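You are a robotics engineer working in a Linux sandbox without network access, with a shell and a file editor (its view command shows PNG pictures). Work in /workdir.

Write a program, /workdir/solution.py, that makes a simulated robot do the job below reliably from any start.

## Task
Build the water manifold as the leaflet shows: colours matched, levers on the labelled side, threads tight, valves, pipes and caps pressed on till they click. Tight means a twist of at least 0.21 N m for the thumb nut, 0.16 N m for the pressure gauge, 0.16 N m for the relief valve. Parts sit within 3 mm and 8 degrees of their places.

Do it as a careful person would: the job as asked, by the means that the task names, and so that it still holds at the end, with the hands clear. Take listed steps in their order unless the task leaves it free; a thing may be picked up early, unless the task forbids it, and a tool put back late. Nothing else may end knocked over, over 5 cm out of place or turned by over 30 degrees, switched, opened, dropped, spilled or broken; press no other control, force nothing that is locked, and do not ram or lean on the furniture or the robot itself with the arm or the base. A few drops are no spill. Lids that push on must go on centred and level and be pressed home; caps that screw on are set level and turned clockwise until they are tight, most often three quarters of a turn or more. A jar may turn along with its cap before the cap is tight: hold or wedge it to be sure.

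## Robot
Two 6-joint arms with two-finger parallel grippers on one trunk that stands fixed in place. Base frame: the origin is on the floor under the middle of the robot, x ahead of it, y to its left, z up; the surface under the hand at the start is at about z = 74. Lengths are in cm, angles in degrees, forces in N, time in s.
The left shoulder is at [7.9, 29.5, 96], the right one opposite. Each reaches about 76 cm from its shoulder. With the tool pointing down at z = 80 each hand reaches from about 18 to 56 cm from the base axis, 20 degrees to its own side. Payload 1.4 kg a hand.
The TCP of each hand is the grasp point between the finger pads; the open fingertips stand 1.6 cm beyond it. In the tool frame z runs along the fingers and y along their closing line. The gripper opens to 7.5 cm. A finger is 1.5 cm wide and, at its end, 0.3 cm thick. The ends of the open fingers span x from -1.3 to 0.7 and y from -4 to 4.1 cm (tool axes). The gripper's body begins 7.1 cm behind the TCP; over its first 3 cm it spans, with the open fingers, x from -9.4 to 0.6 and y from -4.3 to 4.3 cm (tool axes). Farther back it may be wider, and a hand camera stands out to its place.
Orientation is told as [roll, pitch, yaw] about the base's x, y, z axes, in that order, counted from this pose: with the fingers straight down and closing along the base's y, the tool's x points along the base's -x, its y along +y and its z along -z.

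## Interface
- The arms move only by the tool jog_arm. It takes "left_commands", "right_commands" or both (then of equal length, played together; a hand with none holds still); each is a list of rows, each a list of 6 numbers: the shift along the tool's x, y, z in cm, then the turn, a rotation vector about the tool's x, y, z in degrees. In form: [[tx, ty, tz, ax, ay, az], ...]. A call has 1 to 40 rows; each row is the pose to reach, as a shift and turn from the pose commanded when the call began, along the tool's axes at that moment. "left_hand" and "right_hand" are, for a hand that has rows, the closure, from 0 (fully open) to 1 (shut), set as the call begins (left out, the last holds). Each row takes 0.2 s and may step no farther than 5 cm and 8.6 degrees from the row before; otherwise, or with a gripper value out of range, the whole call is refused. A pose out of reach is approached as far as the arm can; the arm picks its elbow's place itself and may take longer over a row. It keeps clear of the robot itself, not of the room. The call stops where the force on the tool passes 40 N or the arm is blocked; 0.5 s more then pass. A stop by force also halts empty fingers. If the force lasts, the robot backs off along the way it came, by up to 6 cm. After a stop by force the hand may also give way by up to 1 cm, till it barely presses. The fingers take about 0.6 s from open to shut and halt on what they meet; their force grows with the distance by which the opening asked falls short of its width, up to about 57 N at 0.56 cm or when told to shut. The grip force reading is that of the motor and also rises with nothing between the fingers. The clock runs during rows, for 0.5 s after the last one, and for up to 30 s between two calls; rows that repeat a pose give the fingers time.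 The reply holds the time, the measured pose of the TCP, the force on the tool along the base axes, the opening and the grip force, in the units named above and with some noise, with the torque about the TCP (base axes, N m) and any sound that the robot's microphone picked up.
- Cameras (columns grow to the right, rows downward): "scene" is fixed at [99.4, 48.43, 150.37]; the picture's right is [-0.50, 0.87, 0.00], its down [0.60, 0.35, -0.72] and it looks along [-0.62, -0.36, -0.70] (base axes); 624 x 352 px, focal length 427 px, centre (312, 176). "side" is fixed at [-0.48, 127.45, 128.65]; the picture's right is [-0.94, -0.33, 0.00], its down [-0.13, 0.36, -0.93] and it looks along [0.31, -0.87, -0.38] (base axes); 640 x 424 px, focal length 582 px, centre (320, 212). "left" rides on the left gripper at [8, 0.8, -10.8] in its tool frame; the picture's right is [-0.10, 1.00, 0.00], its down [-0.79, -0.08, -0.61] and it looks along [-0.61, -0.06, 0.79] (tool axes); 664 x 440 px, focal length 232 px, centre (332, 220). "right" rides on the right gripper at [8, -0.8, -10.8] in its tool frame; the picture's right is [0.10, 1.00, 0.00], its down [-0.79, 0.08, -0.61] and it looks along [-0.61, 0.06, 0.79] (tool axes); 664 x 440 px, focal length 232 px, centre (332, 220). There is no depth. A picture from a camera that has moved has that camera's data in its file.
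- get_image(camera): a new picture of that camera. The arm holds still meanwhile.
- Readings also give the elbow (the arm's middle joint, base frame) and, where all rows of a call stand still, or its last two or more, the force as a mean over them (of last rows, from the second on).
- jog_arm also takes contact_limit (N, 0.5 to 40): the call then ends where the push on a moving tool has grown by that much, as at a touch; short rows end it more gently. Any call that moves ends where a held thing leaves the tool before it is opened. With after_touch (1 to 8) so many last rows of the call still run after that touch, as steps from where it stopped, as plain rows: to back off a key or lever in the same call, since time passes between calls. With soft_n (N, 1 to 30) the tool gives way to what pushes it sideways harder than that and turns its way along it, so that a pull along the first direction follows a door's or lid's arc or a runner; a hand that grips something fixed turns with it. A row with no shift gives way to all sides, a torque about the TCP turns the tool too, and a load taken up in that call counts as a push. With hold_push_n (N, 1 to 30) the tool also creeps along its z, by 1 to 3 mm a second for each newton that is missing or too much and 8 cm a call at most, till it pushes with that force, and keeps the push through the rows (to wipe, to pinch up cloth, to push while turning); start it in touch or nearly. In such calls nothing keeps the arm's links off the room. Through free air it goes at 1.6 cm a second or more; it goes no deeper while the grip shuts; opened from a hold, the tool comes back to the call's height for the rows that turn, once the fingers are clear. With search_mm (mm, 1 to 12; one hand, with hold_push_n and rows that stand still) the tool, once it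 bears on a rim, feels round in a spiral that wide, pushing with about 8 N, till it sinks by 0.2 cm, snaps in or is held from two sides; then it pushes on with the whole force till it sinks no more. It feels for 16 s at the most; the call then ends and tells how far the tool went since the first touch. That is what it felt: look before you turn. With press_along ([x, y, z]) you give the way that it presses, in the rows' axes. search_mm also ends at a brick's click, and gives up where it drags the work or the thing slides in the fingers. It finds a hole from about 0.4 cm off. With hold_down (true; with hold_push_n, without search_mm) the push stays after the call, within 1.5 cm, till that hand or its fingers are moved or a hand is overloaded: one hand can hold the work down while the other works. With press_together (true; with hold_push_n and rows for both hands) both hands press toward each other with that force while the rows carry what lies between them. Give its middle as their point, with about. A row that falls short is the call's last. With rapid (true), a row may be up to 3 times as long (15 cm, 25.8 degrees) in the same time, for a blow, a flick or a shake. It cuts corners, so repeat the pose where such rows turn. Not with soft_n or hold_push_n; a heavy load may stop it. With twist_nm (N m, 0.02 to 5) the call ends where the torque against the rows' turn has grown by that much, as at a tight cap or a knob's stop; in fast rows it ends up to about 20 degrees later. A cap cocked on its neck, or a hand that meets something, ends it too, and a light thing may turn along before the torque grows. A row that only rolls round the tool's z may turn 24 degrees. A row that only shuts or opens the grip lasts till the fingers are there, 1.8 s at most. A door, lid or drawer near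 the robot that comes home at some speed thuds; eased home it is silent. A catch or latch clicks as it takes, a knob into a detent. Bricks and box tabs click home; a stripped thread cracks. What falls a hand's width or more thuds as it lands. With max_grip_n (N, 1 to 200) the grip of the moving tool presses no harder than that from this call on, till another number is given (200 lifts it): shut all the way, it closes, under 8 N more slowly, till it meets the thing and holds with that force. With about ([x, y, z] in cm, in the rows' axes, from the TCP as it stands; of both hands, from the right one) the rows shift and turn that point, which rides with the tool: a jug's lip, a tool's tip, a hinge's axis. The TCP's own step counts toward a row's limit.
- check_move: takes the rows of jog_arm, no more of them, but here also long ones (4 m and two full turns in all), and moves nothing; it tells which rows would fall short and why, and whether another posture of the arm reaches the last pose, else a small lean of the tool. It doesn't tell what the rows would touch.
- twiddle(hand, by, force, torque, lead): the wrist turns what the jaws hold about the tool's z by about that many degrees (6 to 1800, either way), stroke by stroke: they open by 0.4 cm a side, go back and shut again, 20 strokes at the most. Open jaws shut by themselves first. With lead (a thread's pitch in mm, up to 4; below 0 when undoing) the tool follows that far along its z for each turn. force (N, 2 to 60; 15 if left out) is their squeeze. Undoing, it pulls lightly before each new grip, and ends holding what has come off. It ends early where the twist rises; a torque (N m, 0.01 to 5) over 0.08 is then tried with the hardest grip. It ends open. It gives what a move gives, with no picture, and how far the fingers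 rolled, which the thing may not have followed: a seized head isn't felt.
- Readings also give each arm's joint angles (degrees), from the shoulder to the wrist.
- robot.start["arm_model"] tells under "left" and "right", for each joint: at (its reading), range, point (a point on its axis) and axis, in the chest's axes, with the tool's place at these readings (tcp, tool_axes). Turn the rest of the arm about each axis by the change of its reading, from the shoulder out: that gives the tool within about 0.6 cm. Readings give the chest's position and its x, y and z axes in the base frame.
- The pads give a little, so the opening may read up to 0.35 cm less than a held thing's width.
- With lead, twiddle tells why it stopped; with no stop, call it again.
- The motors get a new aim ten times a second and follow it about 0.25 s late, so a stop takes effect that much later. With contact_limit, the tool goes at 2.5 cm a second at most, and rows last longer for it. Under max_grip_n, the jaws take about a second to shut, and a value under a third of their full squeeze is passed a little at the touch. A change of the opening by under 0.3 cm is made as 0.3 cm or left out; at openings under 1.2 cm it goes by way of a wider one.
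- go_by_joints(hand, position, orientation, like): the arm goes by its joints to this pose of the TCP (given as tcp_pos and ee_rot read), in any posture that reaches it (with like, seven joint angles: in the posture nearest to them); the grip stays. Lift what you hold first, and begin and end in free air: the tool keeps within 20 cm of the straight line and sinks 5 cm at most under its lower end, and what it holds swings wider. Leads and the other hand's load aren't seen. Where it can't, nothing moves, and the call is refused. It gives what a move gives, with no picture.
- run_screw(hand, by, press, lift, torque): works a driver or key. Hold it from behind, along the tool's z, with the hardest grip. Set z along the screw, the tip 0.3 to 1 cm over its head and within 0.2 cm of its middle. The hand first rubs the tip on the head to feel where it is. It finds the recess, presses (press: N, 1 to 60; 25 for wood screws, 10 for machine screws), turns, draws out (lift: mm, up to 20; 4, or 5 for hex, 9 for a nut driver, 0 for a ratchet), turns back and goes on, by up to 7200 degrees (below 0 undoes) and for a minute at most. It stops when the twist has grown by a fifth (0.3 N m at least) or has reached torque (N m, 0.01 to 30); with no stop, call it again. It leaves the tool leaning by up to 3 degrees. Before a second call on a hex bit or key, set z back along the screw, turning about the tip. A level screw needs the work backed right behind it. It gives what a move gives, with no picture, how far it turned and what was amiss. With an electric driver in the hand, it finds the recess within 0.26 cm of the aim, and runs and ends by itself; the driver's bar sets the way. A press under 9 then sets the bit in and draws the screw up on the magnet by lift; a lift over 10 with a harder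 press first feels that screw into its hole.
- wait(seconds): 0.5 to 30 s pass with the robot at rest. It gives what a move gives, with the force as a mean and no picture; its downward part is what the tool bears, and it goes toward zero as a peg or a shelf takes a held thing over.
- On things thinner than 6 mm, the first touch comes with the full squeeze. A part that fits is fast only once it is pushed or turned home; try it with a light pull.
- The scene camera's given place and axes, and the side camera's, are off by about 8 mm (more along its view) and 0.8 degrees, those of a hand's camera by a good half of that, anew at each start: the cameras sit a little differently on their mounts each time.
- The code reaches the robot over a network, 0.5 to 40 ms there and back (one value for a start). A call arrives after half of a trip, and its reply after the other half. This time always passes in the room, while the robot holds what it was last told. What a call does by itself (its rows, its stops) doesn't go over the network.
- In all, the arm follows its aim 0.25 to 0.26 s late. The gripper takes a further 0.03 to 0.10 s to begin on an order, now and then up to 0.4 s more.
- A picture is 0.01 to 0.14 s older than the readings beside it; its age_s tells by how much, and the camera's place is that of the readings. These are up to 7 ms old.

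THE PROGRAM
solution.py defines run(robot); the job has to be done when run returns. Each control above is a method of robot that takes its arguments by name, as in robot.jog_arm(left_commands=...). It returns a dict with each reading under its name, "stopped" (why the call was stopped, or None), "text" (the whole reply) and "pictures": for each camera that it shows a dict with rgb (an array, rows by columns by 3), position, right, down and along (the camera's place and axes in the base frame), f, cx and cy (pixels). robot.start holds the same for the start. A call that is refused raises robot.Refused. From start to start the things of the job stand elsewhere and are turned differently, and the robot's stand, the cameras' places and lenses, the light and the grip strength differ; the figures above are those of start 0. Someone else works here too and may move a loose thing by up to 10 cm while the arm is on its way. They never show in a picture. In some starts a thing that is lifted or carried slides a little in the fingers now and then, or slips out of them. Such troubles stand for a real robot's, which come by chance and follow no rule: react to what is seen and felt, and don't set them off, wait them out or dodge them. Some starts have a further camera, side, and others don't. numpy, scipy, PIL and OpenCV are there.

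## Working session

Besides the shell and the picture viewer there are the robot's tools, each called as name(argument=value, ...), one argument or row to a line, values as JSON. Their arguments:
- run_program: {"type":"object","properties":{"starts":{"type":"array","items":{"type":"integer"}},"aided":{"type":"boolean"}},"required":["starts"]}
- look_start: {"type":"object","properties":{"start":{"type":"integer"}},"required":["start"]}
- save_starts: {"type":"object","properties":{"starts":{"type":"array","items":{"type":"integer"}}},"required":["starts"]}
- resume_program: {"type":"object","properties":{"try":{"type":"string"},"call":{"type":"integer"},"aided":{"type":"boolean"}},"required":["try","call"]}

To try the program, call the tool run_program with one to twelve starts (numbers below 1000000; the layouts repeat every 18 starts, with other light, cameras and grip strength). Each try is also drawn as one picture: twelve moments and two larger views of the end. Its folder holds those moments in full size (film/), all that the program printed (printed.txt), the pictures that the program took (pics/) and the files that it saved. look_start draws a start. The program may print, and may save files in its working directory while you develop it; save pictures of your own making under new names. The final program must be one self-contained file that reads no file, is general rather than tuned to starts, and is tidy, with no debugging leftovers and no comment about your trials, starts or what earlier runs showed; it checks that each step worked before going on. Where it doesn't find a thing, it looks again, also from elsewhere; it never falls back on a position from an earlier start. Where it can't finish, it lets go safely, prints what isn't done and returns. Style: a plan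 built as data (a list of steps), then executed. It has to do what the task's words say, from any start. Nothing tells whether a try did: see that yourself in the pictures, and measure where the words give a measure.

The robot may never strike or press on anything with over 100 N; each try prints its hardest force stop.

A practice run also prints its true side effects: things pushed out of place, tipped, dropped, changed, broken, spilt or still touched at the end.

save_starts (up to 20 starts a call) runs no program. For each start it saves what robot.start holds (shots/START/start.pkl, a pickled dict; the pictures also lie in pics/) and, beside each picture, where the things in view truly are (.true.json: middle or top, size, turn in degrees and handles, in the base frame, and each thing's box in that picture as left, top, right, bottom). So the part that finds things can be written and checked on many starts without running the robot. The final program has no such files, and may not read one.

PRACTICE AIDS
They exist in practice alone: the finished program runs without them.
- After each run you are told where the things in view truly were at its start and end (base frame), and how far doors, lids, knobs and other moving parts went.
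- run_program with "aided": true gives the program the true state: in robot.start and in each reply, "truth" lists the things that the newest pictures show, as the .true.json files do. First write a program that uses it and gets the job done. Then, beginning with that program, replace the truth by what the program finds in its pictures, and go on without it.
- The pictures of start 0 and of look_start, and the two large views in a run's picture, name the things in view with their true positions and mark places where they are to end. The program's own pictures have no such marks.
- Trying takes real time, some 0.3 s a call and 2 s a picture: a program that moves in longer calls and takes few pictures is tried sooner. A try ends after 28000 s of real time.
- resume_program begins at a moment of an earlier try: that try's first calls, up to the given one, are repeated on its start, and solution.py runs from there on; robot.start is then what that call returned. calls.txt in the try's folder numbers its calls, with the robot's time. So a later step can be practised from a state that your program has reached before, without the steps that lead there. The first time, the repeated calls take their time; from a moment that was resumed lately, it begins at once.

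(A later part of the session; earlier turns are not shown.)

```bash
    """How far the tool must rise from a grasp for its fingertips to be over the part."""
    return apply(part.frame, part.kind.skin)[:, 2].max() + 0.6 - apply(tool, Z * FINGERTIP)[2]


def take_hold(arm, part, grasp):
    """Looks at a part closely, reaches down to it and shuts the fingers on it."""
    scene, name = arm.scene, part.kind.name
    above = headroom(part, part.frame @ grasp.frame)
    arm.travel(standoff(arm, part.frame @ grasp.frame, OPEN, above + 2.0), OPEN)
    shots = [arm.look()]
    seen = track(shots, scene, part)
    debug(shots[-1], [part.body], part.centre, 'hover')
    if seen is False:
        raise Gone(f"the {name} is not where it was")
    if not part.mounted and second_thought(shots[-1], scene, part):
        raise Trouble(f"the {name} looks different from near")
    for other in scene.parts:
        if other is not part and not other.mounted and size(other.centre - part.centre) < 12:
            track(shots, scene, other, 1.0)
    width = opening_for(arm, grasp.span, part.frame @ grasp.frame, part)
    arm.check(arm.line(shifted(part.frame @ grasp.frame, above * Z), width=width))
    arm.settle(shifted(part.frame @ grasp.frame, above * Z), 0.12, 0.3)
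    shots.append(arm.look())
    if not (track(shots, scene, part, 0.5) or seen and track(shots[1:], scene, part) is not False):
        raise Gone(f"the {name} is not where it was")
    tool = part.frame @ grasp.frame
    arm.check(arm.shift(tool[:3, 3] - arm.tool[:3, 3], 0.7))
    arm.settle(tool, 0.08, 0.08, 8)
    log('  down', tw(arm.tool, tool), 'open', round(width, 2), force(arm))
    if size(twist_between(arm.tool, tool)[3:]) > 0.4:
        raise Trouble(f"the fingers do not get down to the {name}")
    arm.play([arm.command] * 3, 0.0)
    log('  shut', arm.width, grasp.width, tw(arm.tool, tool))
    if not -0.5 < arm.width - grasp.width < 0.35:
        raise Trouble(f"the fingers did not shut on the {name} as they should")
    slip = twist_between(pose(PINCH), inverse(arm.tool) @ tool @ pose(PINCH)) * [0, 1, 0, 1, 0, 1]
    arm.held, arm.held_width = part, arm.width
    arm.hold = nudged(pose(PINCH), slip) @ pose(-PINCH) @ inverse(grasp.frame)


def sight_held(arm, shot):
    """Corrects the pose of the held part in the hand, in case it has slid."""
    view, kind = copy.copy(shot), arm.held.kind
    view.camera = arm.lens

    def fit_from(hold, slide):
        spread = np.diag([0.8 * DEG, 10 * slide * DEG, 0.8 * DEG, slide, 0.04, slide]) ** 2
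        spread[:3, :3] += np.outer(hold[:3, 2], hold[:3, 2]) * ((6 if kind in VALVES.values() else 1) * DEG) ** 2
        return refine([view], kind.solids, hold, carried(spread, PINCH, hold[:3, 3]), (), (6, 4, 2.5, 1.5))

    shifts = lattice(0.2, 7)[:, [0, 2, 1]]
    holds = swing(about(Y, np.arange(-40, 41, 5) * DEG), PINCH) @ arm.hold
    scores = np.array([likeness(view, kind, hold, view.open, shifts)[0] for hold in holds])
    scores -= 0.1 * dot(shifts, shifts) + 0.1 * abs(np.linspace(-1, 1, len(holds)))[:, None]
    best, shift = np.unravel_index(scores.argmax(), scores.shape)
    fit, other = fit_from(arm.hold, 0.1), fit_from(shifted(holds[best], shifts[shift]), 0.25)
    log('  held', fit.hits, round(fit.share, 2), tw(arm.hold, fit.frame), '| other', other.hits, tw(arm.hold, other.frame), arm.width)
    if other.hits > 1.15 * fit.hits + 3:
        fit = other
    debug(view, [(kind.solids, fit.frame)], apply(fit.frame, kind.middle), 'held') if fit is other or fit.share < .5 else 0
    if fit.total > 15 and fit.share < 0.25:
        raise Trouble(f"the {kind.name} does not sit in the fingers as it should")
    arm.hold = fit.frame


def lift(arm):
    """Raises the held part straight up, clear of what it stood on."""
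    arm.check(arm.shift(2.5 * Z, 0.6))
    arm.check(arm.line(standoff(arm, arm.tool, arm.width, 2.1), 1.0))
    sight_held(arm, arm.look())


class Descent:
    """Lets a held part down to its seat under a light push, told by how far the command leads the soft arm."""

    def __init__(self, arm, seat, rise):
        self.arm, self.seat, self.rise, self.free = arm, seat, rise, arm.lead + 0.5

    @property
    def height(self):
        return self.arm.load[2, 3] - self.seat[2, 3]

    @property
    def push(self):
        return self.arm.lead - self.free

    def approach(self):
        """Goes down till the part touches or enters its mate."""
        for _ in range(10):
            before = self.height
            self.step(np.zeros(3), -0.3)
            if self.height > self.rise + 0.1 and self.height < before - 0.1:
                self.free = self.arm.lead
            if self.push > 0.5 or self.height < self.rise - 0.1:
                break

    def step(self, offset, up, hop=0.0):
        arm = self.arm
        miss = twist_between(arm.load, shifted(self.seat, offset))
        aim = shifted(arm.command, [*np.clip(0.8 * miss[3:5], -0.25, 0.25), up])
        arm.check(arm.play([shifted(aim, hop * Z), aim] if hop else [aim]))
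        log('    step', offset[:2], tw(self.seat, arm.load), 'push', round(self.push, 2), force(arm), truth(arm))

    def feel_in(self, entry, push=0.7):
        """Sets the part down at place after place along a spiral till it sinks in. Gives whether it did."""
        angles = np.sqrt(4 * math.pi * np.r_[0, 0, 0, np.arange(50)])
        for angle in angles:
            if self.height < self.rise - entry:
                return True
            offset = 0.085 * angle / (2 * math.pi) * np.array([math.cos(angle), math.sin(angle), 0])
            self.step(offset, max(self.push - push, -0.4), 0.6 * (angle > 0))
        return False

    def sink(self, push):
        """Lets the part down as far as it goes, without pressing it sideways."""
        for _ in range(16):
            arm, before = self.arm, self.height
            aside = (arm.told - arm.command)[:2, 3]
            arm.check(arm.shift([*0.4 * aside, self.push - min(max(before, 0) + 0.6, push)], 0.5))
            log('    sink', tw(self.seat, arm.load), 'push', round(self.push, 2), force(arm), truth(arm))
            if before - self.height < 0.06:
                break


def let_go(arm):
    """Takes the push off, opens the fingers and lifts them clear."""
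    part, width = arm.held, arm.width
    arm.play([arm.told] * 2)
    part.frame, arm.held = arm.load, None
    span = max(width, 0 if part.kind is BAR else 2 * abs(apply(arm.hold, part.kind.skin)[:, 1]).max())
    arm.play([arm.command] * 2, opening_for(arm, span, arm.tool, part))
    arm.check(arm.shift(Z * (headroom(part, arm.tool) + 1.0), 0.8))


def set_down(arm, place):
    """Puts the held part down on the table."""
    part = arm.held
    arm.travel(standoff(arm, place @ inverse(arm.hold), arm.width, 2.1))
    sight_held(arm, arm.look())
    arm.check(arm.line(shifted(place, 0.9 * Z) @ inverse(arm.hold)))
    arm.settle(shifted(place, 0.9 * Z) @ inverse(arm.hold), 0.2, 0.25, 8)
    descent = Descent(arm, place, 0.0)
    descent.approach()
    descent.sink(0.5)
    let_go(arm)
    part.frame = shifted(place, (part.frame - place)[:3, 3] * [1, 1, 0])


# ---------------------------------------------------------------- the mounting plate and what is on it

def sight_mount(arm, shot, skip=None):
    """Fits the plate, with all that is mounted on it, to a picture."""
    scene = arm.scene
    solids = PLATE + STUDS + [Solid(apply(inverse(scene.plate) @ part.frame, solid.corners), solid.colour)
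                              for part in scene.parts if part.mounted and part not in (skip, arm.held)
                              for solid in part.kind.solids]
    spread = carried(9 * arm.calibration.uncertainty(shot.told[0], shot.camera), shot.origin, scene.plate[:3, 3])
    others = [(arm.held.kind.solids, shot.camera @ inverse(arm.lens) @ arm.hold)] if arm.held else []
    others += [skip.body] if skip else []
    return refine([shot], solids, scene.plate, spread + spreads(0.1, 0.1, 0.1, 0.1), others, (8, 5, 3, 2, 1.5), 4.0)


def find_plate(arm):
    """Looks for the plate afresh, as it may have been moved."""
    scene = arm.scene
    for along in ((0.4, 0, -1), (0.3, -0.5, -1), (0.3, 0.5, -1)):
        shot = arm.look_at(scene.plate[:3, 3], 30, unit(np.array(along)))
        for guess in (scene.plate, search_plate(shot)):
            if guess is not None:
                others = [(part.kind.solids, guess @ inverse(scene.plate) @ part.frame)
                          for part in scene.parts if part.mounted]
                fit = refine([shot], PLATE, guess, spreads(0.3, 3, 0.7, 0.15), others, (8, 5, 3, 2, 1.5), 4.0)
                log('  plate', fit.hits, round(fit.share, 2), tw(scene.plate, fit.frame))
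                if fit.hits > 30 and fit.share > 0.55:
                    scene.move_plate(pose([*fit.frame[:2, 3], TABLE], about(Z, heading(fit.frame))))
                    return
    raise Trouble("the mounting plate is not to be seen")


def present(arm, place, rise):
    """Brings the held part right over its mate. The place is told in the plate's axes. Gives the seat's pose."""
    scene = arm.scene
    for fresh in (False, True):
        if fresh:
            find_plate(arm)
        arm.travel(standoff(arm, shifted(scene.plate @ place, Z * rise) @ inverse(arm.hold), arm.width, 2.1))
        for close in (False, True):
            shot = arm.look()
            sight_held(arm, shot)
            fit = sight_mount(arm, shot)
            seat = fit.frame @ place
            log('  mount', fit.hits, fit.total, tw(scene.plate @ place, seat))
            debug(shot, [(PLATE + STUDS, fit.frame), (arm.held.kind.solids, arm.load)] + [(p.kind.solids, fit.frame @ inverse(arm.scene.plate) @ p.frame) for p in arm.scene.parts if p.mounted], shifted(seat, Z * rise)[:3, 3], 'mount') if close else 0
            if not fresh and (fit.share < 0.4 < fit.total / 100 or size((seat - scene.plate @ place)[:2, 3]) > 0.6):
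                break
            tool = shifted(seat, Z * (rise + 0.9)) @ inverse(arm.hold)
            if not close:
                arm.check(arm.line(tool, 1.0))
            arm.settle(tool, 0.06 if close else 0.15, 0.25)
        else:
            return seat


def inspect(arm, part, place):
    """Measures a part that was just let go on its mate. Gives its twist from its place, or None if it is not there."""
    scene, kind = arm.scene, part.kind
    for again in (False, True):
        shot = arm.look_at(part.centre, 16, unit(np.array([0.7, 0, -1]))) if again else arm.look()
        mount = sight_mount(arm, shot, part)
        shot.camera = scene.plate @ inverse(mount.frame) @ shot.camera
        seat = scene.plate @ place
        spread = spreads(0.3, 0.3, 0.1, 0.3) if kind is BAR else spreads(2, 6 if kind.keyed else 0.01, 0.06, 0.3)
        fits = [refine([shot], kind.solids, shifted(seat, up * Z), spread, scene.bodies(part), (4, 2.5, 1.5))
                for up in (0, 0.5, 1.0)]
        fit = max(fits, key=lambda each: each.hits - 3 * (each is not fits[0]))
        log('  inspect', [each.hits for each in fits], fit.total, tw(seat, fit.frame), 'mount', mount.hits, mount.total, truth(arm, kind))
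        debug(shot, [(kind.solids, fit.frame)], part.centre, 'inspect')
        if fit.hits > 12 and fit.share > 0.4:
            part.frame = fit.frame
            return twist_between(seat, fit.frame)
    return None


def read_labels(arm, bar):
    """The colours of the labels under the bar's ports."""
    patch = np.c_[tuple(combinations([-1.3], np.linspace(-1, 1, 7), [1.5, 1.7, 1.9]))]
    odds = np.zeros((len(PORTS), len(LABELLED)))
    for aside in (0, 0.4, -0.4):
        shot = arm.look_at(bar.centre, 19, unit(bar.frame[:3, :3] @ [1, aside, -0.9]))
        shot.camera = arm.scene.plate @ inverse(sight_mount(arm, shot).frame) @ shot.camera
        for k, port in enumerate(PORTS):
            points = apply(bar.frame, patch + Y * port)
            odds[k] += [np.mean(shot.odds_at(colour, shot.project(points)) * shot.shows(points))
                        for colour in LABELLED.values()]
        ports, colours = linear_sum_assignment(-odds)
        log('  labels', odds.round(1).tolist())
        if np.sort(odds[ports, colours])[1] > 0.5:
            return [list(LABELLED)[colour] for colour in colours]
    raise Trouble("the labels on the bar cannot be read")


E
cat > src/85_joints.py <<'E'
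# ---------------------------------------------------------------- making parts fast

@dataclass
class Loose:
    """A part that slides down over a stud and lies there.

    Its foot meets its mate at the rise above its seat, and it has found its way once it is lower by the entry.
    """
    rise: float
    entry: float
    spins = 0

    def fasten(self, arm, descent):
        descent.sink(1.1)
        return True


@dataclass
class Threaded(Loose):
    """A part that is screwed down, stroke by stroke, till it takes a twist in N m. The pitch is in cm."""
    pitch: float
    turns: float
    twist: float
    spins = 4

    def fasten(self, arm, descent):
        descent.sink(0.8)
        screw = Screw(arm, self.pitch, descent.height)
        stops, frictions = 0, [0.1]
        while screw.turned < 2 * math.pi * (self.turns + 3):
            stopped = screw.stroke(self.twist + 0.09)
            stops = stops + 1 if stopped else 0
            if not stopped:
                frictions.append(abs(arm.moment[2]))
            elif screw.tighten(self.twist + 0.12 + min(np.median(frictions), 0.2)) or stops > 2:
                return True
            screw.regrip()
        return False


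class Screw:
    """Turns the held part clockwise about its own upright axis, however the hand leans."""

    def __init__(self, arm, pitch, height):
        self.arm, self.pitch, self.height = arm, pitch, max(height, 0.0)
        self.home, self.axis = arm.tool, arm.load[:3, 3]
        self.turned, self.angle, self.trim = 0.0, 0.0, np.zeros(3)
        obstacles, angles = arm.scene.obstacles(arm.held), np.arange(15, 121, 15) * DEG
        joints = arm.solve(shifted(swing(about(Z, -angles), self.axis) @ self.home, -self.height * Z))
        choices = []
        for margin in (0.8, 0.6, 0.4, 0.25):
            free = [arm.chain.margin(each) > 2 * DEG
                    and obstacles.gap(arm.balls_at(each + 0, arm.width + 2 * margin) + [0, 0, 0.2, 0], 0.3) > 0.15
                    for each in joints]
            span = angles[max([*free, False].index(False) - 1, 1)]
            choices.append((span * math.sqrt(margin), span, arm.width + 2 * margin))
        _, self.span, self.opening = max(choices)
        log('  screw span', round(self.span / DEG), 'opening', round(self.opening, 2), 'height', round(self.height, 2))

    def tool(self, angle):
        sunk = min(self.pitch * self.turned / (2 * math.pi), self.height)
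        return shifted(swing(about(Z, -angle), self.axis) @ self.home, -sunk * Z)

    def turn_to(self, angle, step, pause=0, width=None, **options):
        arm = self.arm
        angles = np.linspace(self.angle, angle, int(abs(angle - self.angle) / step) + 2)[1:]
        joints = arm.solve(shifted(self.tool(angles), self.trim))
        if not np.isfinite(joints).all():
            raise Trouble(f"the {arm.side} arm cannot turn the {arm.held.kind.name}")
        reply = arm.play([arm.command] * pause + list(arm.chain.forward(joints)[0]), width, **options)
        self.angle = -twist_between(self.home, arm.tool)[2] if reply["stopped"] else angle
        if arm.emptied:
            raise Trouble(f"the fingers lost the {arm.held.kind.name}")
        return reply

    def stroke(self, twist):
        """Shuts the fingers and turns. Gives whether a twist has stopped that."""
        reply = self.turn_to(self.span, 5 * DEG, 2, 0.0, twist_nm=twist)
        self.turned += max(self.angle, 10 * DEG)
        log('    stroke', round(self.turned / DEG), tw(self.tool(self.angle), self.arm.tool), self.arm.moment, self.arm.width, force(self.arm), reply["stopped"], truth(self.arm))
        return bool(reply["stopped"])

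    def tighten(self, moment):
        """Turns on in small steps. Gives whether the wrist has come to bear this moment."""
        for angle in np.arange(self.angle, min(self.span + 3 * DEG, self.angle + 30 * DEG), 1.5 * DEG)[1:]:
            before = abs(self.arm.moment[2])
            self.turn_to(angle, 5 * DEG)
            log('    tighten', round(angle / DEG, 1), tw(self.tool(self.angle), self.arm.tool), self.arm.moment, round(moment, 2))
            if (before + 2 * abs(self.arm.moment[2])) / 3 > moment:
                return True
        return False

    def regrip(self):
        """Opens the fingers and turns them back to where the stroke began."""
        arm = self.arm
        self.turn_to(0.0, 7.5 * DEG, 2, self.opening)
        arm.settle(self.tool(0.0), 0.2, 0.15, 3)
        nominal = arm.chain.forward(arm.reach(self.tool(0.0)))[0]
        self.trim = np.clip(0.5 * self.trim + 0.5 * (arm.command - nominal)[:3, 3], -1, 1)


@dataclass
class Snapped(Loose):
    """A part that is pressed on till it clicks."""

    def fasten(self, arm, descent):
        descent.sink(0.8)
        press = Press(arm, descent)
        for push in np.arange(4, 39, 2.0):
            reply = press.bear(push)
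            clicked = any(sound in reply["text"] for sound in ("snap", "click"))
            if clicked or reply["stopped"]:
                break
        if not reply["stopped"]:
            for push in (push + 2, 0.6 * push, 0.25 * push, 0):
                press.bear(push)
        return clicked


class Press:
    """Pushes the held part straight down. The soft joints are each set ahead by what their share of the push needs."""

    def __init__(self, arm, descent):
        self.arm, self.trim, self.bend = arm, np.zeros(6), np.zeros(6)
        self.sag = descent.sag
        self.upright = pose(arm.load[:3, 3], descent.seat[:3, :3])
        self.seat = descent.seat

    @property
    def actual(self):
        """The part's pose, allowing for the bend that the motors do not tell."""
        return self.arm.tool_at(self.arm.joints - self.bend) @ self.arm.hold

    def bear(self, push):
        arm, actual = self.arm, self.actual
        self.upright[2, 3] = actual[2, 3]
        self.trim += np.clip(0.5 * twist_between(actual, self.upright), -TRIM_STEP, TRIM_STEP)
        torques = arm.torques(-push * Z, actual[:3, 3])
        self.bend = arm.calibration.give * torques
        joints = arm.reach(nudged(self.upright, self.trim) @ inverse(arm.hold))
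        joints = joints + self.sag + self.bend + torques / Chain.STIFFNESS
        reply = arm.play(arm.path(arm.chain.forward(joints)[0], 2.0))
        log('    press', round(push), tw(self.seat, self.actual), 'trim', self.trim[:3] / DEG, self.trim[3:5], force(arm), arm.moment, reply["stopped"], heard(reply), truth(arm))
        if arm.emptied:
            raise Trouble(f"the fingers lost the {arm.held.kind.name}")
        return reply


TRIM_STEP = np.r_[np.full(3, 1.5 * DEG), np.full(3, 0.15)]


E
cat > src/90_job.py <<'E'
# ---------------------------------------------------------------- the job

@dataclass(eq=False)
class Fitting:
    """One part of the leaflet: what goes on what, how far along it and how high over its foot, and how it holds.

    Where the kind is given by colour, the label at the port decides.
    """
    name: str
    kind: object
    base: str
    along: float
    height: float
    joint: Loose
    port: int = None


ENDS = [("inlet", 1), ("far", -1)]
SLEEVE_ON_STUD, BAR_ON_STUDS = Loose(rise=4.7, entry=0.6), Loose(rise=2.5, entry=0.6)
NUT_THREAD = Threaded(rise=2.08, entry=0.6, pitch=0.125, turns=6, twist=0.21)
STUB_THREAD = Threaded(rise=1.2, entry=0.3, pitch=0.2, turns=3, twist=0.16)
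VALVE_FIT, PIPE_FIT, CAP_FIT = Snapped(rise=1.5, entry=0.35), Snapped(rise=1.55, entry=0.5), Snapped(rise=1.35, entry=0.35)

# The leaflet's steps in their order. The fittings within one step may be done in any order.
PLAN = [
    [Fitting(f"spacer at the {end} end", SPACER, "plate", k * STUD_SPAN, PLATE_TOP, SLEEVE_ON_STUD) for end, k in ENDS],
    [Fitting("bar", BAR, "plate", 0, PLATE_TOP + SPACER.height, BAR_ON_STUDS)],
    [Fitting(f"thumb nut at the {end} end", NUT, "plate", k * STUD_SPAN, PLATE_TOP + SPACER.height + TAB, NUT_THREAD)
     for end, k in ENDS],
    [Fitting("pressure gauge", GAUGE, "bar", STUB_SPAN, BAR_TOP, STUB_THREAD)],
    [Fitting("relief valve", RELIEF, "bar", -STUB_SPAN, BAR_TOP, STUB_THREAD)],
    [Fitting(f"valve {k + 1}", VALVES, "bar", along, BAR_TOP, VALVE_FIT, k) for k, along in enumerate(PORTS)],
    [Fitting(f"pipe {k + 1}", PIPES, f"valve {k + 1}", 0, 3.45, PIPE_FIT, k) for k in range(len(PORTS))],
    [Fitting(f"cap {k + 1}", CAP, f"pipe {k + 1}", 0, 5.55, CAP_FIT) for k in range(len(PORTS))],
]
TRIES = 6


class Job:
    """Carries the plan out, and keeps track of what is where."""

    def __init__(self, robot):
        self.scene = Scene()
        self.arms = [Arm(robot, side, self.scene) for side in ("left", "right")]
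        self.random = np.random.default_rng(0)
        self.labels, self.tumbled, self.lost_at = None, False, None
        self.parts, self.done, self.shunned = {}, set(), {}

    def use(self, arm):
        """Makes room for one arm."""
        for other in self.arms:
            if other is not arm:
                park(other)
        return arm

    def nearer_arm(self, point):
        return min(self.arms, key=lambda arm: size(apply(arm.calibration.foot, arm.chain.points[0]) - point))

    def prepare(self):
        """Calibrates both arms and finds the parts."""
        for arm in self.arms:
            calibrate(self.use(arm), self.scene)
        place_trunk(self.arms, self.scene)
        for _ in range(2):
            if self.scene.missing():
                self.survey(table_places(self.scene))

    def survey(self, places):
        """Looks over some places of the table: drops the parts that have gone from there and finds the missing ones."""
        scene, shots = self.scene, []
        scene.surveyed = False
        for arm in self.arms:
            own = places[arm.sign * (places[:, 1] - scene.plate[1, 3]) > -3]
            if len(own) > 0.15 * len(places):
                own = scan(self.use(arm), scene, own, self.random)
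                if arm.sign not in scene.trays and (tray := search_tray(own, scene, arm.sign)) is not None:
                    scene.trays[arm.sign] = tray
                shots += own
        for part in scene.parts:
            views = [] if part.mounted else best_shots(shots, part.centre, 2)
            if views and size(views[0].origin - part.centre) < 36:
                if all(track([view], scene, copy.copy(part), 1.0) is False for view in views):
                    log('  stale', part.kind.name, part.centre)
                    scene.forget(part)
        if shots and scene.missing():
            scene.parts += find_parts(shots, scene, scene.missing(), places, self.tumbled)
        scene.surveyed = True
        log_survey(self, shots)

    def loose_part(self, kind, goal):
        """The loose part of a kind that is nearest to its goal. Looks for one if none is known."""
        scene, places = self.scene, table_places(self.scene)
        for radius in (13, np.inf, np.inf, None):
            parts = [part for part in scene.parts if part.kind is kind and not part.mounted]
            if self.lost_at is None and parts:
                return min(parts, key=lambda part: size(part.centre - goal[:3, 3]) + 100 * (part.frame[2, 2] < -0.5))
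            if radius is None:
                raise Trouble(f"no {kind.name} is to be seen")
            if self.lost_at is not None:
                places, self.lost_at = places[np.linalg.norm((places - self.lost_at)[:, :2], axis=1) < radius], None
            self.survey(places)
            self.tumbled |= kind in scene.missing()
            places = table_places(scene)

    def kind_for(self, fitting):
        if fitting.port is None:
            return fitting.kind
        if self.labels is None:
            bar = self.parts["bar"]
            self.labels = read_labels(self.use(self.nearer_arm(bar.centre)), bar)
        return fitting.kind[self.labels[fitting.port]]

    def place_for(self, fitting):
        """Where a fitting's part is to sit, upright, in the plate's axes."""
        base = np.eye(4) if fitting.base == "plate" else inverse(self.scene.plate) @ self.parts[fitting.base].frame
        mouth = apply(base, (0, fitting.along, fitting.height + fitting.joint.rise))
        return pose(mouth - Z * fitting.joint.rise, about(Z, heading(base)))

    def fit(self, fitting):
        """Fetches a fitting's part, puts it on its mate, makes it fast and checks it."""
        scene, joint, place = self.scene, fitting.joint, self.place_for(fitting)
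        part = self.parts.get(fitting.name) or self.loose_part(self.kind_for(fitting), scene.plate @ place)
        shunned = self.shunned.setdefault(fitting.name, [])
        for _ in range(6):
            carry = plan_carry(self.arms, scene, part, scene.plate @ place, joint.rise + 1.5, joint.spins, shunned)
            log_carry(fitting, part, carry)
            shunned.append(carry)
            arm = self.use(carry.arm)
            part.frame = pose(part.frame[:3, 3], carry.end[:3, :3]) if part.mounted else carry.start
            try:
                take_hold(arm, part, carry.grasp)
            except Gone:
                self.lose(part, part.centre)
                raise
            if part.mounted:
                break
            lift(arm)
            if carry.final:
                break
            set_down(arm, carry.end)
            shunned.pop()
        else:
            raise Trouble(f"the {part.kind.name} does not get nearer to its place")
        place = inverse(scene.plate) @ carry.end
        if part.mounted:
            descent = Descent(arm, pose([*arm.load[:2, 3], carry.end[2, 3]], carry.end[:3, :3]), joint.rise)
        else:
            descent = self.enter(arm, place, joint)
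            part.mounted, self.parts[fitting.name] = True, part
        fast = joint.fasten(arm, descent)
        let_go(arm)
        miss = inspect(arm, part, place)
        if miss is None:
            self.lose(part, part.centre)
            raise Trouble(f"the {part.kind.name} is not on its place")
        if not fast or size(miss[3:]) > 0.3 or size(miss[:2]) > 7 * DEG:
            raise Trouble(f"the {part.kind.name} is not home yet")
        self.done.add(fitting.name)

    def enter(self, arm, place, joint):
        """Brings the held part to its mate and feels it in."""
        for _ in range(3):
            descent = Descent(arm, present(arm, place, joint.rise), joint.rise)
            descent.approach()
            if descent.feel_in(joint.entry):
                return descent
            arm.check(arm.shift(3 * Z, 1.0))
        raise Trouble(f"the {arm.held.kind.name} does not find its way in")

    def lose(self, part, near):
        """Notes that a part has to be looked for."""
        self.scene.forget(part)
        self.parts = {name: other for name, other in self.parts.items() if other is not part}
        self.lost_at = near

    def recover(self):
        """Brings the hands back to being empty and clear, whatever has gone wrong."""
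        for arm in self.arms:
            if arm.held and arm.held.mounted:
                let_go(arm)
            elif arm.emptied:
                self.lose(arm.held, arm.tool[:3, 3])
                arm.held, self.tumbled = None, True
            elif arm.held:
                arm.shift(3 * Z, 1.0)
                set_down(arm, plan_stop(self.arms, self.scene, arm))
            if arm.gap_at(arm.joints, self.scene.obstacles(), OPEN) < CLEAR or arm.width < 1:
                arm.play([arm.told] * 2, min(arm.width + 1, OPEN))
                arm.shift(5 * Z, 1.0)

    def do(self, step):
        """Does the fittings of one step; one that fails is tried again after the others."""
        for fitting in step * TRIES:
            if fitting.name not in self.done:
                try:
                    log_step(self, fitting)
                    self.fit(fitting)
                except Trouble as trouble:
                    print(f"{fitting.name}: {trouble}")
                    log_trouble(fitting, trouble)
                    self.tidy_up()
        if any(fitting.name not in self.done for fitting in step):
            raise Trouble("a step failed again and again")

    def tidy_up(self):
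        for _ in range(3):
            try:
                return self.recover()
            except Trouble as trouble:
                print(f"while clearing the hands: {trouble}")
                log_trouble(None, trouble)

    def finish(self):
        self.tidy_up()
        for arm in self.arms:
            try:
                park(arm)
            except Trouble as trouble:
                print(trouble)


def run(robot):
    job = Job(robot)
    try:
        job.prepare()
        for step in PLAN:
            job.do(step)
    except Trouble as trouble:
        print(f"Giving up: {trouble}")
    job.finish()
    left = [fitting.name for step in PLAN for fitting in step if fitting.name not in job.done]
    print(f"Not done: {', '.join(left)}" if left else "The manifold is built.")
E
python3 - <<'E'
def sub(f,a,b,n=1):
    s=open(f).read(); assert a in s,(f,a); open(f,'w').write(s.replace(a,b,n))
sub('/workdir/src/10_geometry.py',"from scipy.spatial import ConvexHull\n","from scipy.optimize import linear_sum_assignment\nfrom scipy.spatial import ConvexHull\n")
sub('/workdir/src/80_skills.py',"        self.arm, self.seat, self.rise, self.free = arm, seat, rise, arm.lead + 0.5\n","        self.arm, self.seat, self.rise, self.free = arm, seat, rise, arm.lead + 0.5\n        self.sag = np.nan_to_num(arm.chain.backward(arm.command) - arm.joints)\n")
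sub('/workdir/src/80_skills.py',"                self.free = self.arm.lead\n","                self.free = self.arm.lead\n                self.sag = np.nan_to_num(self.arm.chain.backward(self.arm.command) - self.arm.joints)\n")
E
python3 - <<'E'
s=open('/workdir/lab.py').read()
s=s[:s.index("def debug(")]+'''def debug(shot,bodies,p,tag='',half=4.5):
    import show,cv2
    if ROBOT[0] is None: return
    im=np.hstack([show.zoom(shot,[],p,half,300),show.zoom(shot,bodies,p,half,300)])
    cv2.putText(im,tag,(50,14),0,.5,(0,255,255),1); cv2.imwrite(f'z_{ROBOT[0].n:04d}.png',im[:,:,::-1])
LAST={}; FORCE={}; PLATE0=[None]
def heard(r): return ' '.join(l for l in r['text'].split('\\n') if l.startswith('heard'))
def log_force(arm,F,r):
    FORCE[arm.side]=F; LAST[0]=r
    if ROBOT[0] and (r.get('stopped') and 'twist' not in r['stopped'] or heard(r) and 'snap' not in heard(r)): log('   !!',arm.side,r.get('stopped'),heard(r),F)
def force(arm): return 'F'+str(FORCE[arm.side].round(0))
def truth(arm,kind=None):
    """true places of things of the held kind that are near the tool, from the plate's middle"""
    kind=kind or (arm.held and arm.held.kind); T=LAST[0].get('truth') or []
    for t in T:
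        if 'plate' in t['name']: PLATE0[0]=np.array([*t['centre'][:2],74])
    if not kind or PLATE0[0] is None: return ''
    c=[t for t in T if t['name']==kind.name and size(np.array(t['centre'])-arm.told[:3,3])<12]
    if not c: return ''
    t=min(c,key=lambda t:size(np.array(t['centre'])-arm.told[:3,3]))
    return 'T(%.1f %.1f %.1f t%d y%d)'%(*(np.array(t['centre'])-PLATE0[0])[:2],t['foot_top_z'][0]-74,t['tilt'],t['yaw'])
def log_plan(costs,hops,n):
    if hops>1: log('  plan failed: start',np.isfinite(costs[0]).sum((1,2)),'goal',np.isfinite(costs[1]).sum((1,2)),'stops',len(costs)-2,'checked',n)
def lean(T): return round(np.degrees(np.arccos(-T[2,2].clip(-1,1)))*np.sign(T[2,0]))
def carry_text(c): return f"{c.arm.side[0]} w{c.grasp.width} {lean(c.start@c.grasp.frame)}>{lean(c.end@c.grasp.frame)}"+('' if c.final else f" stop{c.end[:2,3].round()}{'u' if c.end[2,2]>.9 else ''}")
def log_carry(fitting,part,c): log(' carry',part.kind.name,part.centre,round(part.frame[2,2],2),carry_text(c))
T0=time.time()
def log_step(job,fitting):
    if ROBOT[0]: checkpoint(job,f'== {fitting.name} real {time.time()-T0:.0f} cpu {time.process_time():.0f} sim {LAST[0]["time"] if LAST else 0}')
def log_trouble(fitting,t): log('TROUBLE',fitting and fitting.name,t)
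def log_survey(job,shots):
    log('survey',len(shots),'missing',[k.name for k in job.scene.missing()],'trays',{k:tw(job.scene.plate,v)[2:5] for k,v in job.scene.trays.items()})
for _n in 'log tw debug heard log_force force truth log_plan log_carry log_step log_trouble log_survey'.split(): setattr(sol,_n,globals()[_n])
def replay_shot(run,n,arm):
    """the Shot that arm.look() gave at call n of a recorded run"""
    import dev
    for m,cam,p,last in dev.shots(run):
        if m==n:
            p=dict(p); p['rgb']=dev.rgb(p)
            class R:
                def wait(s,**k): return last
                def get_image(s,camera): return {'pictures':{camera:p}}
            arm.robot=R(); arm.joints=None; sh=arm.look(); return sh,p.get('truth')
def main(robot,steps=None,only=None):
    """like sol.run, but resumable"""
    robot,job=begin(robot)
    try:
        try:
            if job is None: job=Job(robot); job.prepare(); checkpoint(job,f'prepared real {time.time()-T0:.0f} cpu {time.process_time():.0f}')
            for step in PLAN[:steps]: job.do([f for f in step if only is None or f.name in only])
        except Trouble as t: log('GIVING UP',t)
        job.finish(); checkpoint(job,f'end real {time.time()-T0:.0f} cpu {time.process_time():.0f} done {len(job.done)}')
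    except Exception: log('CRASH',traceback.format_exc())
'''
open('/workdir/lab.py','w').write(s)
E
cat > solution.py <<'E'
import sys; sys.path.insert(0,'/workdir')
import lab
def run(robot): lab.main(robot,0)
E
./build.sh && ./py -c "
from lab import *
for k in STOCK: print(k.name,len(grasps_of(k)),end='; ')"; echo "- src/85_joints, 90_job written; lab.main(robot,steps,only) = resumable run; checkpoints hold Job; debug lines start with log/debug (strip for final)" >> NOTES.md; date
```

```text
manifold bar 22; spacer sleeve 45; thumb nut 17; pressure gauge 45; relief valve 47; test cap 45; blue lever valve 432; red lever valve 432; white lever valve 432; green lever valve 432; blue pipe 58; red pipe 58; white pipe 58; green pipe 58; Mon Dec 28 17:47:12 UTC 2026
```

run_program(
  starts=[36,37,38,39,40,41],
  aided=true,
)

```text
start 36: the program ran to its end; ended at 48 s after 33 calls; force stops 0; side effects: none; picture: runs/025_start36/film.png
truly, at the start (base frame, cm): mounting plate middle [45.5, 4.0, 76.7], turned -90.0 degrees; manifold bar middle [28.7, 3.0, 76.1], turned -82.0 degrees; spacer sleeve middle [34.3, 53.0, 75.1], turned -124.0 degrees; spacer sleeve middle [39.8, 52.7, 75.1], turned 149.0 degrees; thumb nut middle [31.5, 46.4, 75.2], turned -84.0 degrees; thumb nut middle [29.4, 37.6, 75.2], turned 178.0 degrees; blue lever valve middle [56.5, 39.4, 75.0], turned -8.0 degrees; blue pipe middle [48.5, -25.7, 77.8], turned -90.0 degrees; test cap middle [41.0, -20.1, 75.5], turned -90.0 degrees; red lever valve middle [42.7, 43.4, 75.4], turned 85.0 degrees; red pipe middle [45.1, -47.8, 74.9], turned -139.0 degrees; test cap middle [41.0, -25.7, 75.5], turned -90.0 degrees; white lever valve middle [47.5, 28.1, 76.9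], turned -90.0 degrees; white pipe middle [48.5, -20.1, 77.8], turned -90.0 degrees; test cap middle [41.0, -31.3, 75.5], turned -90.0 degrees; green lever valve middle [44.7, 38.4, 75.4], turned -9.0 degrees
truly, at the end (base frame, cm): mounting plate middle [45.5, 4.0, 76.7], turned -90.0 degrees; manifold bar middle [28.7, 3.0, 76.1], turned -82.0 degrees; spacer sleeve middle [34.3, 53.0, 75.1], turned -124.0 degrees; spacer sleeve middle [39.8, 52.7, 75.1], turned 149.0 degrees; thumb nut middle [31.5, 46.4, 75.2], turned -84.0 degrees; thumb nut middle [29.4, 37.6, 75.2], turned 178.0 degrees; blue lever valve middle [56.5, 39.4, 75.0], turned -8.0 degrees; blue pipe middle [48.5, -25.7, 77.8], turned -90.0 degrees; test cap middle [41.0, -20.1, 75.5], turned -90.0 degrees; red lever valve middle [42.7, 43.4, 75.4], turned 85.0 degrees; red pipe middle [45.1, -47.8, 74.9], turned -139.0 degrees; test cap middle [41.0, -25.7, 75.5], turned -90.0 degrees; white lever valve middle [47.5, 28.1, 76.9], turned -90.0 degrees; white pipe middle [48.5, -20.1, 77.8], turned -90.0 degrees; test cap middle [41.0, -31.3, 75.5], turned -90.0 degrees; green lever valve middle [44.7, 38.4, 75.4], turned -9.0 degrees

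start 37: the program ran to its end; ended at 195 s after 121 calls; force stops 0; side effects: none; picture: runs/025_start37/film.png
truly, at the start (base frame, cm): mounting plate middle [35.5, -1.0, 76.7], turned -90.0 degrees; manifold bar middle [19.0, -1.6, 76.1], turned -90.0 degrees; spacer sleeve middle [18.2, 46.2, 75.1], turned 6.0 degrees; spacer sleeve middle [19.4, 41.5, 75.5], turned 74.0 degrees; thumb nut middle [31.3, 40.3, 75.2], turned 115.0 degrees; thumb nut middle [27.3, 32.7, 75.2], turned -155.0 degrees; blue lever valve middle [37.5, 28.7, 76.9], turned -90.0 degrees; blue pipe middle [38.5, -30.7, 77.8], turned -90.0 degrees; test cap middle [31.0, -25.1, 75.5], turned -90.0 degrees; red lever valve middle [36.1, 35.5, 75.4], turned -89.0 degrees; red pipe middle [35.5, -49.4, 74.9], turned -87.0 degrees; test cap middle [26.4, -40.9, 75.5], turned 89.0 degrees; white lever valve middle [37.5, 23.1, 76.9], turned -90.0 degrees; white pipe middle [38.5, -25.1, 77.8], turned -90.0 degrees; test cap middle [31.0, -36.3, 75.5], turned -90.0 degrees; green lever valve middle [49.3, 37.7, 75.0], turned 16.0 degrees
truly, at the end (base frame, cm): mounting plate middle [35.5, -1.0, 76.7], turned -90.0 degrees; manifold bar middle [19.0, -1.6, 76.1], turned -90.0 degrees; spacer sleeve middle [18.2, 46.2, 75.1], turned 6.0 degrees; spacer sleeve middle [19.4, 41.5, 75.5], turned 74.0 degrees; thumb nut middle [31.3, 40.3, 75.2], turned 115.0 degrees; thumb nut middle [27.3, 32.7, 75.2], turned -155.0 degrees; blue lever valve middle [37.5, 28.7, 76.9], turned -90.0 degrees; blue pipe middle [38.5, -30.7, 77.8], turned -90.0 degrees; test cap middle [31.0, -25.1, 75.5], turned -90.0 degrees; red lever valve middle [36.1, 35.5, 75.4], turned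 -89.0 degrees; red pipe middle [35.5, -49.4, 74.9], turned -87.0 degrees; test cap middle [26.4, -40.9, 75.5], turned 89.0 degrees; white lever valve middle [37.5, 23.1, 76.9], turned -90.0 degrees; white pipe middle [38.5, -25.1, 77.8], turned -90.0 degrees; test cap middle [31.0, -36.3, 75.5], turned -90.0 degrees; green lever valve middle [49.3, 37.7, 75.0], turned 16.0 degrees

start 38: the program ran to its end; ended at 297 s after 181 calls; force stops 0; side effects: none; picture: runs/025_start38/film.png
truly, at the start (base frame, cm): mounting plate middle [45.5, 9.0, 76.7], turned -90.0 degrees; manifold bar middle [28.1, 7.8, 76.1], turned -96.0 degrees; spacer sleeve middle [30.0, 39.3, 75.5], turned -118.0 degrees; spacer sleeve middle [36.3, 43.0, 75.5], turned -61.0 degrees; thumb nut middle [39.5, 55.4, 74.8], turned -109.0 degrees; thumb nut middle [39.0, 35.5, 75.2], turned -90.0 degrees; blue lever valve middle [43.3, 49.5, 75.4], turned 137.0 degrees; blue pipe middle [48.5, -20.7, 77.8], turned -90.0 degrees; test cap middle [41.0, -15.1, 75.5], turned -90.0 degrees; red lever valve middle [51.2, 45.1, 75.4], turned -177.0 degrees; red pipe middle [35.5, -34.2, 75.3], turned -87.0 degrees; test cap middle [35.4, -29.9, 75.5], turned -6.0 degrees; white lever valve middle [59.7, 39.4, 75.0], turned -125.0 degrees; white pipe middle [48.5, -15.1, 77.8], turned -90.0 degrees; test cap middle [43.9, -29.6, 75.5], turned 58.0 degrees; green lever valve middle [43.0, 43.2, 75.4], turned -80.0 degrees
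truly, at the end (base frame, cm): mounting plate middle [45.5, 9.0, 76.7], turned -90.0 degrees; manifold bar middle [28.1, 7.8, 76.1], turned -96.0 degrees; spacer sleeve middle [30.0, 39.3, 75.5], turned -118.0 degrees; spacer sleeve middle [36.3, 43.0, 75.5], turned -61.0 degrees; thumb nut middle [39.5, 55.4, 74.8], turned -109.0 degrees; thumb nut middle [39.0, 35.5, 75.2], turned -90.0 degrees; blue lever valve middle [43.3, 49.5, 75.4], turned 137.0 degrees; blue pipe middle [48.5, -20.7, 77.8], turned -90.0 degrees; test cap middle [41.0, -15.1, 75.5], turned -90.0 degrees; red lever valve middle [51.2, 45.1, 75.4], turned -177.0 degrees; red pipe middle [35.5, -34.2, 75.3], turned -87.0 degrees; test cap middle [35.4, -29.9, 75.5], turned -6.0 degrees; white lever valve middle [59.7, 39.4, 75.0], turned -125.0 degrees; white pipe middle [48.5, -15.1, 77.8], turned -90.0 degrees; test cap middle [43.9, -29.6, 75.5], turned 58.0 degrees; green lever valve middle [43.0, 43.2, 75.4], turned -80.0 degrees

start 39: the program ran to its end; ended at 183 s after 121 calls; force stops 0; side effects: none; picture: runs/025_start39/film.png
truly, at the start (base frame, cm): mounting plate middle [35.5, -6.0, 76.7], turned -90.0 degrees; manifold bar middle [19.6, -5.0, 76.1], turned -90.0 degrees; spacer sleeve middle [24.5, 43.0, 75.1], turned -113.0 degrees; spacer sleeve middle [26.1, 25.8, 75.5], turned 10.0 degrees; thumb nut middle [28.0, 34.1, 75.2], turned -22.0 degrees; thumb nut middle [29.0, 20.5, 75.2], turned -90.0 degrees; blue lever valve middle [46.8, 27.7, 75.0], turned 95.0 degrees; blue pipe middle [38.5, -35.7, 77.8], turned -90.0 degrees; test cap middle [26.7, -44.8, 75.5], turned -115.0 degrees; red lever valve middle [37.5, 34.9, 76.9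], turned -90.0 degrees; red pipe middle [22.8, -54.2, 74.9], turned -87.0 degrees; test cap middle [31.0, -35.7, 75.5], turned -90.0 degrees; white lever valve middle [37.5, 18.1, 76.9], turned -90.0 degrees; white pipe middle [38.5, -30.1, 77.8], turned -90.0 degrees; test cap middle [31.6, -45.1, 75.5], turned 19.0 degrees; green lever valve middle [39.0, 30.3, 76.9], turned -71.0 degrees
truly, at the end (base frame, cm): mounting plate middle [35.5, -6.0, 76.7], turned -90.0 degrees; manifold bar middle [19.6, -5.0, 76.1], turned -90.0 degrees; spacer sleeve middle [24.5, 43.0, 75.1], turned -113.0 degrees; spacer sleeve middle [26.1, 25.8, 75.5], turned 10.0 degrees; thumb nut middle [28.0, 34.1, 75.2], turned -22.0 degrees; thumb nut middle [29.0, 20.5, 75.2], turned -90.0 degrees; blue lever valve middle [46.8, 27.7, 75.0], turned 95.0 degrees; blue pipe middle [38.5, -35.7, 77.8], turned -90.0 degrees; test cap middle [26.7, -44.8, 75.5], turned -115.0 degrees; red lever valve middle [37.5, 34.9, 76.9], turned -90.0 degrees; red pipe middle [22.8, -54.2, 74.9], turned -87.0 degrees; test cap middle [31.0, -35.7, 75.5], turned -90.0 degrees; white lever valve middle [37.5, 18.1, 76.9], turned -90.0 degrees; white pipe middle [38.5, -30.1, 77.8], turned -90.0 degrees; test cap middle [31.6, -45.1, 75.5], turned 19.0 degrees; green lever valve middle [39.0, 30.3, 76.9], turned -71.0 degrees

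start 40: the program ran to its end; ended at 190 s after 121 calls; force stops 0; side effects: none; picture: runs/025_start40/film.png
truly, at the start (base frame, cm): mounting plate middle [35.5, -1.0, 76.7], turned -90.0 degrees; manifold bar middle [18.4, -1.0, 76.1], turned -91.0 degrees; spacer sleeve middle [20.2, 26.5, 75.5], turned -2.0 degrees; spacer sleeve middle [23.8, 33.7, 75.5], turned 100.0 degrees; thumb nut middle [29.0, 46.8, 74.8], turned -33.0 degrees; thumb nut middle [31.5, 34.2, 75.2], turned 156.0 degrees; blue lever valve middle [49.8, 32.4, 75.0], turned 39.0 degrees; blue pipe middle [38.5, -30.7, 77.8], turned -90.0 degrees; test cap middle [31.0, -25.1, 75.5], turned -90.0 degrees; red lever valve middle [46.5, 42.4, 75.0], turned -7.0 degrees; red pipe middle [28.3, -52.0, 74.9], turned 96.0 degrees; test cap middle [31.0, -30.7, 75.5], turned -90.0 degrees; white lever valve middle [46.5, 23.8, 75.0], turned -160.0 degrees; white pipe middle [38.5, -25.1, 77.8], turned -90.0 degrees; test cap middle [18.0, -40.0, 75.5], turned 147.0 degrees; green lever valve middle [40.3, 31.4, 75.4], turned -138.0 degrees
truly, at the end (base frame, cm): mounting plate middle [35.5, -1.0, 76.7], turned -90.0 degrees; manifold bar middle [18.4, -1.0, 76.1], turned -91.0 degrees; spacer sleeve middle [20.2, 26.5, 75.5], turned -2.0 degrees; spacer sleeve middle [23.8, 33.7, 75.5], turned 100.0 degrees; thumb nut middle [29.0, 46.8, 74.8], turned -33.0 degrees; thumb nut middle [31.5, 34.2, 75.2], turned 156.0 degrees; blue lever valve middle [49.8, 32.4, 75.0], turned 39.0 degrees; blue pipe middle [38.5, -30.7, 77.8], turned -90.0 degrees; test cap middle [31.0, -25.1, 75.5], turned -90.0 degrees; red lever valve middle [46.5, 42.4, 75.0], turned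 -7.0 degrees; red pipe middle [28.3, -52.0, 74.9], turned 96.0 degrees; test cap middle [31.0, -30.7, 75.5], turned -90.0 degrees; white lever valve middle [46.5, 23.8, 75.0], turned -160.0 degrees; white pipe middle [38.5, -25.1, 77.8], turned -90.0 degrees; test cap middle [18.0, -40.0, 75.5], turned 147.0 degrees; green lever valve middle [40.3, 31.4, 75.4], turned -138.0 degrees

start 41: the program ran to its end; ended at 203 s after 121 calls; force stops 0; side effects: none; picture: runs/025_start41/film.png
truly, at the start (base frame, cm): mounting plate middle [35.5, 9.0, 76.7], turned -90.0 degrees; manifold bar middle [21.0, 7.7, 76.1], turned -95.0 degrees; spacer sleeve middle [24.7, 46.1, 75.5], turned 43.0 degrees; spacer sleeve middle [18.1, 47.4, 75.5], turned -154.0 degrees; thumb nut middle [15.6, 56.9, 74.8], turned -54.0 degrees; thumb nut middle [18.6, 40.2, 75.2], turned -75.0 degrees; blue lever valve middle [40.7, 42.8, 75.4], turned 57.0 degrees; blue pipe middle [38.5, -20.7, 77.8], turned -90.0 degrees; test cap middle [33.1, -29.6, 75.5], turned 39.0 degrees; red lever valve middle [46.5, 53.4, 75.0], turned 2.0 degrees; red pipe middle [29.2, -39.7, 74.9], turned 45.0 degrees; test cap middle [31.0, -20.7, 75.5], turned -90.0 degrees; white lever valve middle [47.1, 39.3, 75.0], turned -73.0 degrees; white pipe middle [38.5, -15.1, 77.8], turned -90.0 degrees; test cap middle [24.1, -21.3, 75.5], turned -11.0 degrees; green lever valve middle [34.9, 46.4, 75.4], turned 9.0 degrees
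truly, at the end (base frame, cm): mounting plate middle [35.5, 9.0, 76.7], turned -90.0 degrees; manifold bar middle [21.0, 7.7, 76.1], turned -95.0 degrees; spacer sleeve middle [24.7, 46.1, 75.5], turned 43.0 degrees; spacer sleeve middle [18.1, 47.4, 75.5], turned -154.0 degrees; thumb nut middle [15.6, 56.9, 74.8], turned -54.0 degrees; thumb nut middle [18.6, 40.2, 75.2], turned -75.0 degrees; blue lever valve middle [40.7, 42.8, 75.4], turned 57.0 degrees; blue pipe middle [38.5, -20.7, 77.8], turned -90.0 degrees; test cap middle [33.1, -29.6, 75.5], turned 39.0 degrees; red lever valve middle [46.5, 53.4, 75.0], turned 2.0 degrees; red pipe middle [29.2, -39.7, 74.9], turned 45.0 degrees; test cap middle [31.0, -20.7, 75.5], turned -90.0 degrees; white lever valve middle [47.1, 39.3, 75.0], turned -73.0 degrees; white pipe middle [38.5, -15.1, 77.8], turned -90.0 degrees; test cap middle [24.1, -21.3, 75.5], turned -11.0 degrees; green lever valve middle [34.9, 46.4, 75.4], turned 9.0 degrees
```

```bash
cd /workdir; for d in runs/025_*; do echo $d; grep -v found $d/dbg.txt | cut -c1-220; done; grep found runs/025_start38/dbg.txt
```

```text
runs/025_start36
[32] GIVING UP the left camera does not show its fingers clearly
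[33] checkpoint end real 49 cpu 4 done 0
runs/025_start37
[120] survey 18 missing [] trays {1: array([-0.  , -8.25, 31.5 ]), -1: array([ -0. ,  -2.5, -33. ])}
[120] checkpoint prepared real 206 cpu 22
[121] checkpoint end real 219 cpu 22 done 0
runs/025_start38
[120] survey 18 missing ['thumb nut'] trays {1: array([-0. , -7.5, 32. ]), -1: array([ -1.5 ,  -3.5 , -32.75])}
[180]   stale manifold bar [29.66  6.06 76.26]
[180]   stale red pipe [ 38.7  -35.01  75.41]
[180]   stale white pipe [ 50.3  -15.17  77.92]
[180]   stale test cap [ 42.91 -15.77  75.48]
[180]   stale blue lever valve [41.52 48.66 75.7 ]
[180]   stale test cap [ 43.53 -41.53  75.07]
[180]   stale green pipe [ 51.03 -26.25  77.96]
[180]   stale test cap [ 46.63 -29.86  75.5 ]
[180]   stale thumb nut [37.65 34.58 75.29]
[180]   stale spacer sleeve [34.49 41.88 75.55]
[180]   stale spacer sleeve [28.46 37.76 75.63]
[180] survey 18 missing [] trays {1: array([-0. , -7.5, 32. ]), -1: array([ -1.5 ,  -3.5 , -32.75])}
[180] checkpoint prepared real 303 cpu 34
[181] checkpoint end real 314 cpu 34 done 0
runs/025_start39
[120] survey 18 missing [] trays {1: array([ 0. , -5.5, 32.5]), -1: array([  0.  ,  -5.75, -32.25])}
[120] checkpoint prepared real 200 cpu 21
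[121] checkpoint end real 213 cpu 21 done 0
runs/025_start40
[120] survey 18 missing [] trays {1: array([-0.  , -8.75, 31.25]), -1: array([ -0.  ,  -1.75, -33.  ])}
[120] checkpoint prepared real 208 cpu 24
[121] checkpoint end real 222 cpu 24 done 0
runs/025_start41
[120] survey 18 missing [] trays {1: array([ 0. , -5. , 32.5]), -1: array([  0.  ,  -5.75, -32.75])}
[120] checkpoint prepared real 214 cpu 22
[121] checkpoint end real 226 cpu 22 done 0
[120]   found manifold bar [29.66  6.06 76.26] 1.0 0.67 0.83
[120]   found pressure gauge [ 34.18 -19.79  77.24] 1.0 0.68 0.85
[120]   found red pipe [ 38.7  -35.01  75.41] 0.03 0.9 0.78
[120]   found green lever valve [41.12 43.19 75.61] 0.0 0.78 0.67
[120]   found white pipe [ 50.3  -15.17  77.92] 1.0 0.79 0.82
[120]   found relief valve [ 35.14 -26.02  75.73] 0.11 0.76 0.66
[120]   found red lever valve [49.71 45.07 75.76] -0.0 0.64 0.65
[120]   found blue pipe [ 50.66 -20.73  77.97] 1.0 0.8 0.87
[120]   found white lever valve [58.3  40.43 75.21] -0.0 0.68 0.68
[120]   found test cap [ 42.91 -15.77  75.48] 1.0 0.87 0.96
[120]   found blue lever valve [41.52 48.66 75.7 ] -0.0 0.58 0.7
[120]   found test cap [ 43.53 -41.53  75.07] 1.0 0.9 0.99
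[120]   found green pipe [ 51.03 -26.25  77.96] 1.0 0.84 0.82
[120]   found test cap [ 46.63 -29.86  75.5 ] 1.0 0.81 0.98
[120]   found test cap [ 38.26 -30.98  75.54] 1.0 0.73 0.99
[120]   found thumb nut [37.65 34.58 75.29] 1.0 0.85 0.89
[120]   found spacer sleeve [34.49 41.88 75.55] 1.0 0.74 0.98
[120]   found spacer sleeve [28.46 37.76 75.63] 1.0 0.56 0.97
[180]   found manifold bar [29.63  6.14 76.2 ] 1.0 0.61 0.75
[180]   found green pipe [ 51.12 -26.21  77.83] 1.0 0.96 0.92
[180]   found red pipe [ 38.57 -34.94  75.41] 0.03 0.89 0.83
[180]   found white pipe [ 50.34 -15.31  77.98] 1.0 0.88 0.84
[180]   found blue lever valve [41.37 48.76 75.58] -0.0 0.8 0.61
[180]   found test cap [ 43.55 -41.46  75.15] 1.0 0.93 0.99
[180]   found test cap [ 42.9  -15.81  75.6 ] 1.0 0.92 0.95
[180]   found test cap [ 46.73 -29.82  75.49] 1.0 0.85 0.98
[180]   found thumb nut [37.58 34.65 75.22] 1.0 0.87 0.9
[180]   found spacer sleeve [28.34 37.82 75.59] 1.0 0.77 0.97
[180]   found thumb nut [36.99 54.55 74.82] 1.0 0.71 0.78
[180]   found spacer sleeve [34.56 41.95 75.62] 1.0 0.66 0.97
```

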